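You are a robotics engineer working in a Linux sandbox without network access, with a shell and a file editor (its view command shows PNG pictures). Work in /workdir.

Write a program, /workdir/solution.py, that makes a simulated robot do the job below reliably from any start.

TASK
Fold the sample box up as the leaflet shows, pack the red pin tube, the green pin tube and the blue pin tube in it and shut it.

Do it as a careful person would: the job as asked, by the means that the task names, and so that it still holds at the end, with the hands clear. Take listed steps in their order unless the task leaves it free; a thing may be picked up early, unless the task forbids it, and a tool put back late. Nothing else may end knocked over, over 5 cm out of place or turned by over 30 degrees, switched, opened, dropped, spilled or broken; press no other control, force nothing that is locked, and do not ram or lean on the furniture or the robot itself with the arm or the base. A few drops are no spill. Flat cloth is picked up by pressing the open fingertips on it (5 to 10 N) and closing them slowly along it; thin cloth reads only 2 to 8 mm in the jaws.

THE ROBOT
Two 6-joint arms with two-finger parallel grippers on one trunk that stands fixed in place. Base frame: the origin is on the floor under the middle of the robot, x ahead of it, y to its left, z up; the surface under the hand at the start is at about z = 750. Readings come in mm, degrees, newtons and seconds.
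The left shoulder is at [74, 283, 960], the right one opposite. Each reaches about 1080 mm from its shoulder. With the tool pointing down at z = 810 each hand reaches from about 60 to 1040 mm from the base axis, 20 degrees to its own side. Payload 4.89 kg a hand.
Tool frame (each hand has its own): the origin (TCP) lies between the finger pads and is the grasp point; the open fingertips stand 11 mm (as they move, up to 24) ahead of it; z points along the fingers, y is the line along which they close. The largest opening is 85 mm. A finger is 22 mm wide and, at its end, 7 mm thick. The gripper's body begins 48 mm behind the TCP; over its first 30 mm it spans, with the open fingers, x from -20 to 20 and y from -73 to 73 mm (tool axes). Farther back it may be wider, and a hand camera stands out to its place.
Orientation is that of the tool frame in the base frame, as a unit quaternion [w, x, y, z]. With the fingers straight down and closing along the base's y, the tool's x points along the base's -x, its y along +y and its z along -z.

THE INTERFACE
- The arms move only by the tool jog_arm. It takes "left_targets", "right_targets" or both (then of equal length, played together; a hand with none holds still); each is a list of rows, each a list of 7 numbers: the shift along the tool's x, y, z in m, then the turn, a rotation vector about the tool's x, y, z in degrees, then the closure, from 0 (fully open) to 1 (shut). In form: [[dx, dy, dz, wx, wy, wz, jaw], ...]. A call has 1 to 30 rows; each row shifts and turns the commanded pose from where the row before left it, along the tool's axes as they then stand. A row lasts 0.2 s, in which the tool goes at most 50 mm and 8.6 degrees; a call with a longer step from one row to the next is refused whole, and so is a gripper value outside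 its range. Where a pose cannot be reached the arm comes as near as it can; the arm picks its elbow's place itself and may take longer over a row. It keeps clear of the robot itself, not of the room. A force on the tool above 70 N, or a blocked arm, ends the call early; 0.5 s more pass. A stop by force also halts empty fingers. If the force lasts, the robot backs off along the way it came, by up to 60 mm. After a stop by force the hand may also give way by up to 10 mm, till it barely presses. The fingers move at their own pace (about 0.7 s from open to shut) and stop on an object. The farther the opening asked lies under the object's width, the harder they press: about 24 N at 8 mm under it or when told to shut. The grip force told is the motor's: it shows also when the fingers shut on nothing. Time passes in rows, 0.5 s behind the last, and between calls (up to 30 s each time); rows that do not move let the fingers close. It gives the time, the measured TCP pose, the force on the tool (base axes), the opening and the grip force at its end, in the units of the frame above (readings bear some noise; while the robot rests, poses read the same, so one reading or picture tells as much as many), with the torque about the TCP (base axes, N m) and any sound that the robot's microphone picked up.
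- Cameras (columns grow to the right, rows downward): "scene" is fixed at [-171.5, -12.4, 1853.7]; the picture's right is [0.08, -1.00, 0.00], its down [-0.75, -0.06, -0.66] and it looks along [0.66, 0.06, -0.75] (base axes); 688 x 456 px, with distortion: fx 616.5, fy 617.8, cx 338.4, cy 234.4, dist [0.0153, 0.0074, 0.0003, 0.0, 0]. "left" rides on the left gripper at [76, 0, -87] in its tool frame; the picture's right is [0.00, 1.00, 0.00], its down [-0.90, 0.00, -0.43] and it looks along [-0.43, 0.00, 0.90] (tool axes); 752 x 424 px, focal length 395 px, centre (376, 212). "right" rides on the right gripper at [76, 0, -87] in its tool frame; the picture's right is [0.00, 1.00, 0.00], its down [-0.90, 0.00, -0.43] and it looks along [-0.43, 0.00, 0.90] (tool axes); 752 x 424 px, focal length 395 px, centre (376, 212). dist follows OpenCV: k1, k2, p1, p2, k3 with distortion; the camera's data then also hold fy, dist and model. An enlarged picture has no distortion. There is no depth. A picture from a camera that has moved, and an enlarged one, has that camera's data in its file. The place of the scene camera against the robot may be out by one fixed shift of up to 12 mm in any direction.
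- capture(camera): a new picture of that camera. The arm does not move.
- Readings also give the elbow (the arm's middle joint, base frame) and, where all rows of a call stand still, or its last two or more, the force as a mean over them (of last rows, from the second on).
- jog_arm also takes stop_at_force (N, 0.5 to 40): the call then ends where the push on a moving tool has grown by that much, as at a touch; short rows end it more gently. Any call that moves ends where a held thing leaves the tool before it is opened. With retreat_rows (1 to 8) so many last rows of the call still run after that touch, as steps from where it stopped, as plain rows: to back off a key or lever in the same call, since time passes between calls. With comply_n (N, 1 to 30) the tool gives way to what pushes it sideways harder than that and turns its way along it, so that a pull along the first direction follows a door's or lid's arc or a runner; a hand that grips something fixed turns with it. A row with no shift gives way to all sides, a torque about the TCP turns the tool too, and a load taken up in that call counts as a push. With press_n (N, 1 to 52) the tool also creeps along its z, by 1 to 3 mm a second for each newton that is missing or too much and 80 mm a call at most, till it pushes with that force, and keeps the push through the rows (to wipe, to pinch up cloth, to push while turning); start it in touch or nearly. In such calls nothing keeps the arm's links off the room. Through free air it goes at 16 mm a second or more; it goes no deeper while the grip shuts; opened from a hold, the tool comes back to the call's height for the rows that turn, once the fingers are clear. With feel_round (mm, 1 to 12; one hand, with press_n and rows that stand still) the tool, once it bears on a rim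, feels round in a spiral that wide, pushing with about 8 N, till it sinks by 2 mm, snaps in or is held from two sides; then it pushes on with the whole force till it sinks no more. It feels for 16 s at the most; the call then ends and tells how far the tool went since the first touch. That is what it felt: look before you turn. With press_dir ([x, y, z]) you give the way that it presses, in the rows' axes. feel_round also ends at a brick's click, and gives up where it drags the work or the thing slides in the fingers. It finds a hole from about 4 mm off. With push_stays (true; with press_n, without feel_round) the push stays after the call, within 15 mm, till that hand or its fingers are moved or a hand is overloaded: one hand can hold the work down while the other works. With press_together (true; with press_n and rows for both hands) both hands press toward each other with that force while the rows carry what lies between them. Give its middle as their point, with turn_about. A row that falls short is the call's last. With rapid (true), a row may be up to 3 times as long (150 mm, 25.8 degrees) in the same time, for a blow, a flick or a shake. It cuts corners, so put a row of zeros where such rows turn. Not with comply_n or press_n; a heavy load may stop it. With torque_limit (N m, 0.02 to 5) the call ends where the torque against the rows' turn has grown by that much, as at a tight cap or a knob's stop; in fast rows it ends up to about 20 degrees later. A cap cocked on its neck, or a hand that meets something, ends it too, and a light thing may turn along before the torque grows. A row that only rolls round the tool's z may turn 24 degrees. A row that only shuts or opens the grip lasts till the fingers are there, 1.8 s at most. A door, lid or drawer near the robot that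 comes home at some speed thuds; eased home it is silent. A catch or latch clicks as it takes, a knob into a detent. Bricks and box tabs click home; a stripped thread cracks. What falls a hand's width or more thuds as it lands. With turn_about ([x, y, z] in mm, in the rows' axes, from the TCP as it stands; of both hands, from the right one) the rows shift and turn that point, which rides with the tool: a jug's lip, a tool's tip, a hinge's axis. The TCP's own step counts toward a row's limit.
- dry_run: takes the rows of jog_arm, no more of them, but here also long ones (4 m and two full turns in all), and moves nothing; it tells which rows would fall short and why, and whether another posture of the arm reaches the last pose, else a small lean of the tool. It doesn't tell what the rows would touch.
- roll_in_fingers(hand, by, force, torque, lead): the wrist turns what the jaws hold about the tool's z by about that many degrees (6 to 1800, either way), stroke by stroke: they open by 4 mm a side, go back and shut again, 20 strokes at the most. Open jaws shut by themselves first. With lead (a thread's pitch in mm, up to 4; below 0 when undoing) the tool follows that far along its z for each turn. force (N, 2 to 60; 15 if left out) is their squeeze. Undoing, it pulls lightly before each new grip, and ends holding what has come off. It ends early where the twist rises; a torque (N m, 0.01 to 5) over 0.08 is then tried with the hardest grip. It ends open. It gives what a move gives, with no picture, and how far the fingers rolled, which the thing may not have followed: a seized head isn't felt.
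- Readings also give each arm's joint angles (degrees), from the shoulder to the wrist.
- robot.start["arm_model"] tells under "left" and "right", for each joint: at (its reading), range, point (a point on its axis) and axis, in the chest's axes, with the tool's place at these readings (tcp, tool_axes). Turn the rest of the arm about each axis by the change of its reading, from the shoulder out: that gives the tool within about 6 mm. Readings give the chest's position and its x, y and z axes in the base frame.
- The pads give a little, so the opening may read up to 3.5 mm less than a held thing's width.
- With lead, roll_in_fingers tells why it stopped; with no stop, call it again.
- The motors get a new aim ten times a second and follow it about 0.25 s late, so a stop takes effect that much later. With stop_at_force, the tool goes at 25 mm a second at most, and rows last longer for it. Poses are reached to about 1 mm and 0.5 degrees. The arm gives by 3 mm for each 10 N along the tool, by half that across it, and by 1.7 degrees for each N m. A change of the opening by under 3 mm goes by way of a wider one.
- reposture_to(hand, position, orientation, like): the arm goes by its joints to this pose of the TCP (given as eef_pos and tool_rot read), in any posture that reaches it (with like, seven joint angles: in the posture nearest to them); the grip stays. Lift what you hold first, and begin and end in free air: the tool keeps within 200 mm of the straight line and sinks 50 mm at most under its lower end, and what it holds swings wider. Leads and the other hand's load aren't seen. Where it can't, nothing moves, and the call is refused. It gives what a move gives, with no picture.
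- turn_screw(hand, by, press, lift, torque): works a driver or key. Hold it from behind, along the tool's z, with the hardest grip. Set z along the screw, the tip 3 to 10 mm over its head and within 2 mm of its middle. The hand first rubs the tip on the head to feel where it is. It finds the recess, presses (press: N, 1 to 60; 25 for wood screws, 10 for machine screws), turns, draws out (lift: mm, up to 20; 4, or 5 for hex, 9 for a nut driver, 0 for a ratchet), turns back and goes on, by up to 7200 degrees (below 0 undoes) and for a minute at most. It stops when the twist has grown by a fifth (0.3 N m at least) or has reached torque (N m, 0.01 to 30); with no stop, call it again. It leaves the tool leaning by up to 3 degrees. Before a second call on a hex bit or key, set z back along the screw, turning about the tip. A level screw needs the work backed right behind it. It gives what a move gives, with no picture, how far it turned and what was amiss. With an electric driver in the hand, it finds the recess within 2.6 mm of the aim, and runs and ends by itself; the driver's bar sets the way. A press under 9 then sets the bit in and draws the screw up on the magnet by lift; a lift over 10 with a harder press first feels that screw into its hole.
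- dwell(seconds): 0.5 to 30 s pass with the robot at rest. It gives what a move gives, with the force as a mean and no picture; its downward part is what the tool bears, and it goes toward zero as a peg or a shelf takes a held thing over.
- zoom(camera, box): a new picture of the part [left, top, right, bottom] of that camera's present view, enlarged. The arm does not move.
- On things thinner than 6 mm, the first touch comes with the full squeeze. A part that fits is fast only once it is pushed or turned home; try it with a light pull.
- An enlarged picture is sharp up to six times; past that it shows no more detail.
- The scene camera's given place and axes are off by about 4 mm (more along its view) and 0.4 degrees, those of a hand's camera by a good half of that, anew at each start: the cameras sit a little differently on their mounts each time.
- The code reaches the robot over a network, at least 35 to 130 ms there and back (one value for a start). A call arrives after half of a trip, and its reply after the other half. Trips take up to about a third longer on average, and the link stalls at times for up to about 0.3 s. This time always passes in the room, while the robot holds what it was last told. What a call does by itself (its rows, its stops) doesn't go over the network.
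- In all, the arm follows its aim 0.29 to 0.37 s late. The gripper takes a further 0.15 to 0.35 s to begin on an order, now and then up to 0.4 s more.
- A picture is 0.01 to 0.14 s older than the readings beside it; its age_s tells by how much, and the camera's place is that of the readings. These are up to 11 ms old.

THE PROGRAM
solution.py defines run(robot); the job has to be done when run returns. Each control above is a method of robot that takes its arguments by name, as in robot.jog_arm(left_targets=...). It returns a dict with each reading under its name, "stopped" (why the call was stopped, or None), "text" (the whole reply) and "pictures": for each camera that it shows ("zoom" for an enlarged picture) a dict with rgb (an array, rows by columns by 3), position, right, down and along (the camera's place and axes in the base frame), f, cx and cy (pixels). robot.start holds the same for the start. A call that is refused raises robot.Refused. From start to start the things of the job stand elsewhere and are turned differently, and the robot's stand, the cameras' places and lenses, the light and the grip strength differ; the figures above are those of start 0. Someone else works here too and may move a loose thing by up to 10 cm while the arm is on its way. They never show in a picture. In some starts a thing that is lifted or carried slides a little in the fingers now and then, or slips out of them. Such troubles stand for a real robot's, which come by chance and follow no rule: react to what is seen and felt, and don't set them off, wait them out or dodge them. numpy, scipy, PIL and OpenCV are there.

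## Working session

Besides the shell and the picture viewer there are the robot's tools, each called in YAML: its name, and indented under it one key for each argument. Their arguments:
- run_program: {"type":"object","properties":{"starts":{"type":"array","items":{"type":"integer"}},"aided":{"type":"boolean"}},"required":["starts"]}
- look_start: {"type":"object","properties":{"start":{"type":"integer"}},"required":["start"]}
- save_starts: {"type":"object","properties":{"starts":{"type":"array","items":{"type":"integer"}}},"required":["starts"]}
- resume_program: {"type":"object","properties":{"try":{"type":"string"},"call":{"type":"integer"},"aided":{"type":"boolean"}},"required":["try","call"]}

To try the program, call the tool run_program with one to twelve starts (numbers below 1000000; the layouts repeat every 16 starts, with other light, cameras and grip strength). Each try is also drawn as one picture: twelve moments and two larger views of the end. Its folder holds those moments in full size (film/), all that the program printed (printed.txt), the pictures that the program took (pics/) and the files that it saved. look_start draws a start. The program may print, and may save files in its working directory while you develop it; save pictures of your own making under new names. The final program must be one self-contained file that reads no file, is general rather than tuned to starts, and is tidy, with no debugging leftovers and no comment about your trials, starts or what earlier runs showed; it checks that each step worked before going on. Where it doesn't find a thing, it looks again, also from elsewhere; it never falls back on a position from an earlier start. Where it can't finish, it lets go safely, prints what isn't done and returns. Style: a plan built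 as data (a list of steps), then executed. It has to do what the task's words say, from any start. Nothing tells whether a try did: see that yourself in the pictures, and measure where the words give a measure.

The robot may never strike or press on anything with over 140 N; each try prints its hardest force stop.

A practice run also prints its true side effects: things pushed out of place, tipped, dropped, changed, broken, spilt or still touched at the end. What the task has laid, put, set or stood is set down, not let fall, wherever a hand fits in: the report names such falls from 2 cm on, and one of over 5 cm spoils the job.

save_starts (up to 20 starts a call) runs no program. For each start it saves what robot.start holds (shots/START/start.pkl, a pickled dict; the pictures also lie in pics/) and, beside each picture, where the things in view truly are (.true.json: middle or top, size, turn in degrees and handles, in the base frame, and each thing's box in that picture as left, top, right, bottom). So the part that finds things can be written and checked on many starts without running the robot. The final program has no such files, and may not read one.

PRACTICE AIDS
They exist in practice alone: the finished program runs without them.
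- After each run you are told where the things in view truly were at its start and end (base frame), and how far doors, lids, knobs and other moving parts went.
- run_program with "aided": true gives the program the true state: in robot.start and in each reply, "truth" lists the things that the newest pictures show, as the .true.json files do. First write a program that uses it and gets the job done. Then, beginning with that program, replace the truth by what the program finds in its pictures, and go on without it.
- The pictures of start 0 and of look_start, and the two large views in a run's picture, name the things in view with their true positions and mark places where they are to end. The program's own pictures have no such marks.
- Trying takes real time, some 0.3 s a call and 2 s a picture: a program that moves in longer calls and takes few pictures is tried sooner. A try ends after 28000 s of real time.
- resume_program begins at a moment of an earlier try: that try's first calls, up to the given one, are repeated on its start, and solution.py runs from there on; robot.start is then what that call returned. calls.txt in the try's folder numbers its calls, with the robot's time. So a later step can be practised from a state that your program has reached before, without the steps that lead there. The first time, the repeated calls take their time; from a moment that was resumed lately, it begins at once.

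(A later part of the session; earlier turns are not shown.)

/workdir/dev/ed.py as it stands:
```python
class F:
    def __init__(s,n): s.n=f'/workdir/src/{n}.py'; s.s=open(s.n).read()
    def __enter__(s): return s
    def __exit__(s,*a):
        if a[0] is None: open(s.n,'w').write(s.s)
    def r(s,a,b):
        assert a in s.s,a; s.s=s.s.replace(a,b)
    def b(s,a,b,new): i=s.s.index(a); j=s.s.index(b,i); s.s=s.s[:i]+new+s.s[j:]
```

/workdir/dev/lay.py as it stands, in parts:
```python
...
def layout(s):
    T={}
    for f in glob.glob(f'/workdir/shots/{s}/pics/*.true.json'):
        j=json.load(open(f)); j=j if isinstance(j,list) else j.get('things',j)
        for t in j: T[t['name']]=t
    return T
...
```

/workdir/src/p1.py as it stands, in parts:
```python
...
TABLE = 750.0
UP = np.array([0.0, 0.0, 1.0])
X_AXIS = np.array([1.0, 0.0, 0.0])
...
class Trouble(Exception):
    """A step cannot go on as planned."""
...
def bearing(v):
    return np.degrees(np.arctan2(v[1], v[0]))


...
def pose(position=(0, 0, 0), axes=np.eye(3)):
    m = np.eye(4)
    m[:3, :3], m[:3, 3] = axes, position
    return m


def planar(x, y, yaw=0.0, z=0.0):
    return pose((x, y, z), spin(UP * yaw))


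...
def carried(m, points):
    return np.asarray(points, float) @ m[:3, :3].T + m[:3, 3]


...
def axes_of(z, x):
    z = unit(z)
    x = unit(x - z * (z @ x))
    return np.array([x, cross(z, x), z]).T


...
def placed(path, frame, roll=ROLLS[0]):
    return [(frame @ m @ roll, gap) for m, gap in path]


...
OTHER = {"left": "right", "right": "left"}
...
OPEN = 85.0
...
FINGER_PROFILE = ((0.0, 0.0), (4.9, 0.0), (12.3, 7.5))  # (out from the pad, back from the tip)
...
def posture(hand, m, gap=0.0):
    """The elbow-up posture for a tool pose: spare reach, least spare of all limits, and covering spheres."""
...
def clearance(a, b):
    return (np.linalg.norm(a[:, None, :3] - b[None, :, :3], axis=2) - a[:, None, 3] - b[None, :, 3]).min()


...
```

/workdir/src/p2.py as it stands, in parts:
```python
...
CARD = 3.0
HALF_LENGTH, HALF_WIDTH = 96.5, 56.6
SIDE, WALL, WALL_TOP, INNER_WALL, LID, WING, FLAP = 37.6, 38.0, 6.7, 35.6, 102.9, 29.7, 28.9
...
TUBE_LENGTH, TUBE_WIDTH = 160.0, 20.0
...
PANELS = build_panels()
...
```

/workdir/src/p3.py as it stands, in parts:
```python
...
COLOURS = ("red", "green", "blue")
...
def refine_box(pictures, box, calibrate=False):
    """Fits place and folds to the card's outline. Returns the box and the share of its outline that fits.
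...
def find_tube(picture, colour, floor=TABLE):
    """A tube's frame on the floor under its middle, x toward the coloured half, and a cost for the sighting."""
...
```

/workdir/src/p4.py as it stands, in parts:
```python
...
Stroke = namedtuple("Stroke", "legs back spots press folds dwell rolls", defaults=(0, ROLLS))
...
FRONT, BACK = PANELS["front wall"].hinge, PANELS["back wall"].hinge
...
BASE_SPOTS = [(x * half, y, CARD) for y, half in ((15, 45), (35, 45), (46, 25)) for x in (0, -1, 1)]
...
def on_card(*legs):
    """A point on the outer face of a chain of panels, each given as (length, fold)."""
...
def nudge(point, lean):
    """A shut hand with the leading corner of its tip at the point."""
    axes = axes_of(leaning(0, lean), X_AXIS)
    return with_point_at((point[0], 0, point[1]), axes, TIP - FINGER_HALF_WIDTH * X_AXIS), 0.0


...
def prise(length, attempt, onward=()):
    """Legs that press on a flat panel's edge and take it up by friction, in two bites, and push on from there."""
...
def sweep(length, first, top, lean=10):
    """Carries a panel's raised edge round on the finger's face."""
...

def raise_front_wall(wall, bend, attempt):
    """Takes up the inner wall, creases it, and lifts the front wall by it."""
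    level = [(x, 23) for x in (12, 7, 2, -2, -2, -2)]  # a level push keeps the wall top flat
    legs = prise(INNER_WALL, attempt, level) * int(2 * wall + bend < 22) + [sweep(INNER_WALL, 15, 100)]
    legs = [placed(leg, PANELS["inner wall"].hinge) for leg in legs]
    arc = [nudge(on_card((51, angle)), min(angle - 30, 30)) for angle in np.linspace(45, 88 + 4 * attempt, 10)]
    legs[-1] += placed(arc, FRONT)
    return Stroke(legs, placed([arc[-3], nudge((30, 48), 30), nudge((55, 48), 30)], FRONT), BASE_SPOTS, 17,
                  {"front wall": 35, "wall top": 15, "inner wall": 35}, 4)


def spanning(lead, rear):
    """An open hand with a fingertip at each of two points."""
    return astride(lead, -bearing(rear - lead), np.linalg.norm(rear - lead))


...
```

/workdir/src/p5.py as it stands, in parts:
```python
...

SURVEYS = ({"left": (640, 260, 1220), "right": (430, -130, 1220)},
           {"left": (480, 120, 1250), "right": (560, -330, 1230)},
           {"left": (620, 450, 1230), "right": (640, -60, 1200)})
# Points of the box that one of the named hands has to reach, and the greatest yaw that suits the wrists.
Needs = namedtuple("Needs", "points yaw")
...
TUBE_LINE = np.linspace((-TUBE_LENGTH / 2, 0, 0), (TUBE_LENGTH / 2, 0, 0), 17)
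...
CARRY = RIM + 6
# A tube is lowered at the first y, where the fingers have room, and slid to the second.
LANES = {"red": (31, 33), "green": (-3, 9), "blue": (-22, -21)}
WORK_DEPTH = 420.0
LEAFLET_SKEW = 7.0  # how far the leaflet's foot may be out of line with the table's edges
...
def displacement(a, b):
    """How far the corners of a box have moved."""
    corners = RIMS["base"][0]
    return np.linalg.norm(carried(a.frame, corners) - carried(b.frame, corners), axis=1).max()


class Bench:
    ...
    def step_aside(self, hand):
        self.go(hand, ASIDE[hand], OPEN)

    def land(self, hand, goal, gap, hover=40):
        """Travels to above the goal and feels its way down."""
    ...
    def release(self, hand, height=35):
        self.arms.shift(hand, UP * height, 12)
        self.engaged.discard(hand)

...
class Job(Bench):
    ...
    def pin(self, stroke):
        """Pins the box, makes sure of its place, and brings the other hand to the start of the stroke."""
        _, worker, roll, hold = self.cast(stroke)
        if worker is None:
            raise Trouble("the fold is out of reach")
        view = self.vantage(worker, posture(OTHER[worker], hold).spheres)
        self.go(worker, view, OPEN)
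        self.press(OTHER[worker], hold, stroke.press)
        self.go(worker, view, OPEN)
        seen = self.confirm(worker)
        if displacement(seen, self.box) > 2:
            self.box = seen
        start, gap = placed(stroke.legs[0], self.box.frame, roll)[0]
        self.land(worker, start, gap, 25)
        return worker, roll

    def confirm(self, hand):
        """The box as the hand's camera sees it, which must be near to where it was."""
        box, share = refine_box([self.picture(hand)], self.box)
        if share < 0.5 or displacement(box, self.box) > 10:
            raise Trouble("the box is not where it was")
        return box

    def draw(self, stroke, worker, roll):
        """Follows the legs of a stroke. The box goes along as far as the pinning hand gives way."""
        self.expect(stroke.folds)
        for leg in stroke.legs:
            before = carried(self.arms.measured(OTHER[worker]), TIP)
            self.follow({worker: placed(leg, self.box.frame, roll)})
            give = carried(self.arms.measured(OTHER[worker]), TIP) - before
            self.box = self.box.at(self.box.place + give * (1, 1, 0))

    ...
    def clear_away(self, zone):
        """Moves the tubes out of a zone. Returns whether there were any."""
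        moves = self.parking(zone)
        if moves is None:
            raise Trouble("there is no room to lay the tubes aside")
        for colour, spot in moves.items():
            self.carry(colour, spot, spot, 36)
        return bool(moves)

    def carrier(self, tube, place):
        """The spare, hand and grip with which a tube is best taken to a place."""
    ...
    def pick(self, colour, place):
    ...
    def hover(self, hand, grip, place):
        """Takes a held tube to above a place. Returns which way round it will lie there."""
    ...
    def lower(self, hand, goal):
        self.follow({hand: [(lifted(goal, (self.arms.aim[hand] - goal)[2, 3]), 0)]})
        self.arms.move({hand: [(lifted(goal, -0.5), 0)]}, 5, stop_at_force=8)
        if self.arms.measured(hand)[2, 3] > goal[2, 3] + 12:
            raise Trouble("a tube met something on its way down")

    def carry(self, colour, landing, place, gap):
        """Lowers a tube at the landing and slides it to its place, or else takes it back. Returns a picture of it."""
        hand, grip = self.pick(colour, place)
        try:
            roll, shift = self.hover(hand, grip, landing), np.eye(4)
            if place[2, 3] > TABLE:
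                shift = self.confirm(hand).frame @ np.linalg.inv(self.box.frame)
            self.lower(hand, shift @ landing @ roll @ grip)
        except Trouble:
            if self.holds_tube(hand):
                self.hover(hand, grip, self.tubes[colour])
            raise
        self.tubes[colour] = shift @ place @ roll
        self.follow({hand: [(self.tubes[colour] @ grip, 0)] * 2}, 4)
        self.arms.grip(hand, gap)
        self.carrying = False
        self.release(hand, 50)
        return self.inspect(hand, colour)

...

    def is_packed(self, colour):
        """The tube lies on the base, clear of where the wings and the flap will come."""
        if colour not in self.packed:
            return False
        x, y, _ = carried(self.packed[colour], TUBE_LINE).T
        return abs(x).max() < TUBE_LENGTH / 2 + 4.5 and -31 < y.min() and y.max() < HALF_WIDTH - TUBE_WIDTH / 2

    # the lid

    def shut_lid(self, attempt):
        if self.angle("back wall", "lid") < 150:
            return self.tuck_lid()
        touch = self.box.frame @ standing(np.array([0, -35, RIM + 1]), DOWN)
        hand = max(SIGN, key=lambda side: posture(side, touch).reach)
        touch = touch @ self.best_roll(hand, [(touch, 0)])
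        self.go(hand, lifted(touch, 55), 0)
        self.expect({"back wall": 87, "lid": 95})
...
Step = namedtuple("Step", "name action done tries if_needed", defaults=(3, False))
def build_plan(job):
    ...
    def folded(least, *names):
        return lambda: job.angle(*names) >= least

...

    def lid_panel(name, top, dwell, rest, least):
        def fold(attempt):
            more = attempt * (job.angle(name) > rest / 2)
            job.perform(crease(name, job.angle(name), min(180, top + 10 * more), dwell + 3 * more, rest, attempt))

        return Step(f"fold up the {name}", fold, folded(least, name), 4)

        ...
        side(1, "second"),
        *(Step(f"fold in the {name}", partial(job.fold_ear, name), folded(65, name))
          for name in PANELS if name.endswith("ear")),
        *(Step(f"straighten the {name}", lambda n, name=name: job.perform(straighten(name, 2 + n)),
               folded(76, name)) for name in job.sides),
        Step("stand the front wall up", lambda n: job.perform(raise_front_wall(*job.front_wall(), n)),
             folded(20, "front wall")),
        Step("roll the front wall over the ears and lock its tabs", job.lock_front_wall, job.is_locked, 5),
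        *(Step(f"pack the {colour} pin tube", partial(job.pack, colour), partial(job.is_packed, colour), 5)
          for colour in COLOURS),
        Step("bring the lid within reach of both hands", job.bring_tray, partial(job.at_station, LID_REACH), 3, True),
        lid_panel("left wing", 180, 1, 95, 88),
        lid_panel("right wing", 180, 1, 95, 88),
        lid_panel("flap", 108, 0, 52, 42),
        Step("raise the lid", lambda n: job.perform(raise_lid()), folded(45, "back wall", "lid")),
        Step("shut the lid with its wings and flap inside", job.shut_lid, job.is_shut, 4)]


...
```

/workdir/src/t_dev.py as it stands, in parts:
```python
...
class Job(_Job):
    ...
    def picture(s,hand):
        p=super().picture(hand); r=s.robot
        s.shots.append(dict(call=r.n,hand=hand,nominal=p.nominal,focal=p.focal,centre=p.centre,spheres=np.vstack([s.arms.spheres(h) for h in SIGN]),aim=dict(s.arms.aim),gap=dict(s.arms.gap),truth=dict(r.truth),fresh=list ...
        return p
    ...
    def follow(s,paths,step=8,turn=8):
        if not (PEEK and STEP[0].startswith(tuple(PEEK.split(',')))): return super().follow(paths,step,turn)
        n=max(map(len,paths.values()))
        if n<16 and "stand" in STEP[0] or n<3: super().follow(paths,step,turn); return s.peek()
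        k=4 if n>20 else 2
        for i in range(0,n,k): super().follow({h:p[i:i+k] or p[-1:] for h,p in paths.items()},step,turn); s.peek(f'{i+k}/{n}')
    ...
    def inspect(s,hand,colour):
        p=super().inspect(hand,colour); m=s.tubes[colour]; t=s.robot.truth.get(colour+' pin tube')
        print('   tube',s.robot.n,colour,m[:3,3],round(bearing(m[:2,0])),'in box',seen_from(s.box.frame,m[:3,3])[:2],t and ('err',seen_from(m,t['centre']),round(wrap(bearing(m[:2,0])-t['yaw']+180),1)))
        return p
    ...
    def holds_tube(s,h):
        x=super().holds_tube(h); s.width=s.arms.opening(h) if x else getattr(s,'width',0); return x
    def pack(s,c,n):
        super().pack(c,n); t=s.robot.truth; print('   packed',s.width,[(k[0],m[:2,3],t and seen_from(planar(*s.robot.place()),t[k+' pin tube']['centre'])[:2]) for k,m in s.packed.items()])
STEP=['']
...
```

```bash
cd /workdir/dev; cat > c2.py <<'E'
exec(open('data.py').read())
from lay import layout
P=[]
for S in range(16):
    T=layout(S); print(S,[tuple(int(v) for v in T[c+' pin tube']['centre'][:2]) if c+' pin tube' in T else None for c in COLOURS],np.round(T['sample box']['centre'][:2]))
for p in [(430,-130,1220),(370,-130,1220),(330,-250,1230),(350,-130,1240)]:
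    q=posture('right',pose(p,axes_of(-UP,-X_AXIS)),OPEN); print(p,q.reach,q.margin,q.roll,[clearance(q.spheres,posture('left',pose(l,axes_of(-UP,-X_AXIS)),OPEN).spheres).round() for l in [(640,260,1220),(480,120,1250)]])
E
python3 c2.py; ./l 053_start13 | head -20
```

```text
0 [(454, -95), (482, 82), (621, -139)] [769.  74.]
1 [(547, 14), (614, -153), (589, -57)] [801.  71.]
2 [(644, -185), (721, -77), (833, -149)] [774. 191.]
3 [(628, -8), (490, -59), (438, 95)] [769. 234.]
4 [(544, -13), (695, -208), (659, -96)] [830.  74.]
5 [(465, 55), (546, -125), (572, -50)] [696. 151.]
6 [(482, -51), (610, -60), (736, -171)] [774. 155.]
7 [(476, 39), (583, -50), (650, -162)] [779. 189.]
8 [(557, 3), (687, 31), (717, -152)] [818. 150.]
9 [(641, -198), (420, 26), (544, -150)] [759. 125.]
10 [None, (563, -91), (686, -136)] [832. 193.]
11 [(387, -36), (541, 5), (582, -193)] [709. 164.]
12 [(555, -78), (656, -109), (741, -221)] [848.  16.]
13 [(379, -60), (484, 50), (565, -147)] [786. 118.]
14 [(709, -174), (752, -27), (904, -99)] [718. 144.]
15 [(469, 25), (625, -206), (514, -59)] [775. 149.]
(430, -130, 1220) 199.68701451642073 78.0 21.527421389857206 [np.float64(295.0), np.float64(101.0)]
(370, -130, 1220) 225.75009310674193 78.0 24.68984093273738 [np.float64(316.0), np.float64(132.0)]
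(330, -250, 1230) 266.03631701153006 78.0 7.3622686913818445 [np.float64(417.0), np.float64(254.0)]
(350, -130, 1240) 216.00892779660535 78.0 25.929453252277444 [np.float64(315.0), np.float64(146.0)]
## 1 find the blank, the leaflet and the tubes
 look 35 t54 [787.4 118.8 -45.8] err [1.4 0.8 0.2] 
 look 37 t54 [787.4 118.7 -45.8] err [1.4 0.7 0.2] 
 look 73 t113 [787.4 118.8 -45.7] err [1.4 0.8 0.3] 
 look 77 t116 [787.4 118.9 -45.7] err [1.4 0.9 0.3] 
 look 109 t169 [787.2 118.5 -45.7] err [1.2 0.5 0.3] 
 look 115 t174 [787.2 118.7 -45.7] err [1.2 0.7 0.3] 
```

```bash
cd /workdir/dev; grep -h "tube.* red" ../runs/*start10/log.txt | head -3; cat > /tmp/e.py <<'E'
exec(open('ed.py').read())
with F('p4') as f:
    f.b('def raise_front_wall','def spanning','''def raise_front_wall(wall, bend, attempt):
    """Takes up the inner wall, creases it, and lifts the front wall by the foot of it."""
    level = [(x, 23) for x in (12, 7, 2, -2, -2, -2)]  # a level push keeps the wall top flat
    legs = prise(INNER_WALL, attempt, level) * int(2 * wall + bend < 22) + [sweep(INNER_WALL, 15, 100)] * int(bend < 35)
    arc = [nudge(on_card((52, angle)), 30) for angle in np.linspace(13, 96, 16)]
    lift = placed([nudge((78, 30), 10), nudge((74, 12), 30)] + arc, FRONT)
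    return Stroke([placed(leg, PANELS["inner wall"].hinge) for leg in legs] + [lift],
                  placed([*arc[-2:-7:-2], nudge((55, 48), 30)], FRONT), BASE_SPOTS, 17,
                  {"front wall": 42, "wall top": 5, "inner wall": 45}, 4)


''')
with F('p5') as f:
    f.b('SURVEYS =','# Points of the box','''SURVEYS = ({"left": (640, 260, 1220), "right": (340, -130, 1230)},
           {"left": (380, 150, 1250), "right": (560, -330, 1230)},
           {"left": (620, 450, 1230), "right": (640, -60, 1200)})
''')
    f.b('# A tube is lowered','WORK_DEPTH','''# A tube is set down at the first y, where the fingers have room to open, and then pushed to the second.
LANES = {"red": (-8, -20), "green": (22, 0), "blue": (34, 22)}
''')
    f.r('''        seen = self.confirm(worker)
''','''        seen = self.confirm(self.picture(worker))
''')
    f.b('    def confirm(self, hand)','    def draw(','''    def confirm(self, picture, play=10):
        """The box as one picture shows it, which must be near to where it was."""
        box, share = refine_box([picture], self.box)
        if share < 0.45 or displacement(box, self.box) > play:
            raise Trouble("the box is not where it was")
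        return box

''')
    f.r('self.carry(colour, spot, spot, 36)','self.carry(colour, spot, 36)')
    f.b('    def carry(self','    # the lid\n','''    def carry(self, colour, place, gap):
        """Sets a tube down at a place, or else takes it back. Returns a picture of it."""
        hand, grip = self.pick(colour, place)
        try:
            place = place @ self.hover(hand, grip, place)
            if place[2, 3] > TABLE:
                self.confirm(self.picture(hand), 7)
            self.lower(hand, place @ grip)
        except Trouble:
            if self.holds_tube(hand):
                self.hover(hand, grip, self.tubes[colour])
            raise
        self.tubes[colour] = place
        self.arms.grip(hand, gap)
        self.carrying = False
        self.release(hand, 50)
        return self.inspect(hand, colour)

    def lane(self, y):
        return self.box.frame @ planar(0, y, z=CARD)

    def note_packed(self, colour, picture):
        into_box = np.linalg.inv(self.confirm(picture, 15).frame)
        sightings = {other: find_tube(picture, other, TABLE + CARD) for other in (*self.packed, colour)}
        self.packed.update({other: into_box @ sighting[0] for other, sighting in sightings.items() if sighting})

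    def pack(self, colour, attempt):
        if colour in self.packed:
            self.tubes[colour] = self.box.frame @ self.packed.pop(colour)
        self.note_packed(colour, self.carry(colour, self.lane(LANES[colour][0]), 28))

    def close_up(self, colour, attempt):
        """Pushes a packed tube toward the front wall with the back of a finger."""
        beside = TUBE_WIDTH / 2 + FINGER_PROFILE[-1][0]
        start, end = (self.lane(y + beside) for y in (self.packed[colour][1, 3] + 7, LANES[colour][1]))
        _, hand, grip = self.carrier(start, end)
        self.step_aside(OTHER[hand])
        self.land(hand, start @ grip, 0)
        self.tubes[colour] = self.lane(LANES[colour][1])
        self.follow({hand: [(m @ grip, 0) for m in (end, end, start)]}, 4)
        self.release(hand, 50)
        self.note_packed(colour, self.inspect(hand, colour))

    def is_packed(self, colour, farthest=HALF_WIDTH - TUBE_WIDTH / 2):
        """The tube lies on the base, no farther back than that, and clear of where the wings and the flap will come."""
        if colour not in self.packed:
            return False
        x, y, _ = carried(self.packed[colour], TUBE_LINE).T
        return abs(x).max() < TUBE_LENGTH / 2 + 4.5 and -31 < y.min() and y.max() < farthest

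''')
    f.r('''    def lid_panel(''','''    def packing(colour):
        return [Step(f"pack the {colour} pin tube", partial(job.pack, colour), partial(job.is_packed, colour), 5),
                Step(f"push the {colour} pin tube to the front", partial(job.close_up, colour),
                     partial(job.is_packed, colour, LANES[colour][1] + 7))]

    def lid_panel(''')
    f.b('        *(Step(f"pack the','        Step("bring the lid','''        *(step for colour in COLOURS for step in packing(colour)),
''')
    f.r('folded(45, "back wall", "lid")','folded(25, "back wall")')
s=open('../src/t_dev.py').read()
s=s.replace("def pack(s,c,n):\n        super().pack(c,n)","def note_packed(s,c,n):\n        super().note_packed(c,n)").replace("(k[0],m[:2,3],t","(k[0],m[:2,3],round((bearing(m[:2,0])+90)%180-90,1),t")
open('../src/t_dev.py','w').write(s)
E
python3 /tmp/e.py; ./fk
```

```text
   tube 275 red [439.2 -56.7 750. ] 85 in box [ -72.7 -309.8] ('err', array([ 1.7,  0.3, 10. ]), np.float64(0.7))
   tube 289 red [687.2 100.1 753. ] 137 in box [  1.9 -26. ] ('err', array([ 0.7, -2. , 10. ]), np.float64(-0.1))
0 T-380 T40 T-520 L50 None-inf L50 pr drag l [682 132 -50] R50 R45 L42 L19 L35 L50 R50 R50 <<stand the front wall up [52 -2]>> R32 ridge-88/21 pr pr pr drag l [591  31 -50] L46 R46 L42 L36 L42  | t996 n333 cpu18
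1 T-261 T40 T-401 L50 None-inf L50 pr pr drag l [690 123 -47] R50 R45 L42 L17 L35 L50 R50 R50 R32 ridge-88/21 pr pr pr drag l [589  55 -47] L46 R45 L42 L36 L42  | t1003 n342 cpu20
2 T-294 T154 T-459 L50 R50 L50 pr drag l [696 103 -15] L36 R40 L42 R18 L30 L50 R43 R50 R30 ridge-88/21 pr pr pr drag l [698 -32   0] L46 L39 L42 L36 L42  | t1004 n340 cpu19
3 T-185 T-325 R50 L50 R50 pr pr drag l [635 193 -49] R50 R45 L42 L23 L35 L50 R50 R50 R32 ridge-88/21 pr pr pl drag l [544 114 -49] L46 R46 L42 L36 L42  | t1002 n338 cpu16
4 T-312 T103 T-452 R50 None-inf pr R50 pr drag l [686 134 -46] R50 R45 L42 L16 L35 L50 R50 R50 R32 ridge-88/21 pr pr pr drag l [613 -49 -46] L46 R46 L42 L36 L42  | t1031 n343 cpu17
5 T-233 T40 T-373 L50 R45 L50 R45 R45 L42 L17 L35 L50 R50 R50 R32 ridge-88/21 pr pl pl drag l [575  60 -44] L46 R46 L42 L36 L42  | t939 n311 cpu15
6 T-344 T154 T-484 L50 R50 L50 pr drag l [681 127 -45] R50 R45 L42 R15 L35 L50 R50 R50 R32 ridge-88/21 pr pr pr drag l [607 -32 -45] L46 R46 L42 L36 L42  | t1014 n337 cpu18
7 T-289 T116 T-454 L50 R50 L50 pr pr drag l [687 120 -45] R50 R45 L42 R15 L35 L50 R50 R50 R32 ridge-88/21 pr pr pr drag l [588  49 -45] L46 R45 L42 L36 L42  | t1029 n345 cpu17
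8 T-302 T167 T-442 L44 None-inf L44 pr pr drag l [686 138 -47] R50 R45 L42 L17 L35 L50 R50 R50 R32 ridge-88/21 pr pr pr drag l [606 -19 -47] L46 R46 L42 L36 L42  | t1022 n343 cpu18
10 T-287 T40 T-427 None-inf L46 L46 pr pr drag l [691 124 -44] L50 R45 L42 R15 L35 L50 R50 R50 R32 ridge-88/21 pr pr pr drag l [594  51 -44] L46 L43 L42 L36 L42  | t1037 n346 cpu18
11 T-317 T40 T-457 L50 L37 L50 drag l [631 186 -51] R50 R45 L42 L24 L35 L50 R50 R50 R32 ridge-88/21 pr pr pr drag l [538 111 -51] L46 R46 L42 L36 L42  | t952 n317 cpu16
12 T-323 T39 T-463 R50 None-inf R50 pr pr pr drag l [635  11 -43] R50 R45 L42 R18 L35 L50 R50 R50 R32 ridge-88/21 pr pr pr drag l [ 631 -110  -43] L46 R46 L42 L36 L42  | t1035 n352 cpu19
13 T-321 T39 T-461 L50 None-inf L50 pr drag l [669 144 -45] R50 R45 L42 L17 L35 L50 R50 R50 R32 ridge-88/21 pr pr pr drag l [584  59 -45] L46 R44 L42 L36 L42  | t986 n332 cpu16
14 T-319 T154 T-459 L50 R50 L50 pr drag l [668 126 -15] L41 R44 L42 R18 L33 L50 R46 R50 R31 ridge-88/21 pr pr pr drag l [675 -24   2] L46 L39 L42 L36 L42  | t998 n342 cpu18
15 T-314 T103 T-454 None-inf R50 R50 pr drag l [687 110 315] L50 R45 L42 R15 L35 L50 R50 R50 R32 ridge-88/21 pr pr pr drag l [595 -11 315] L46 R46 L42 L36 L42  | t995 n331 cpu18
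```

```bash
cd /workdir/dev; ./mk
```

```text
(no output)
```

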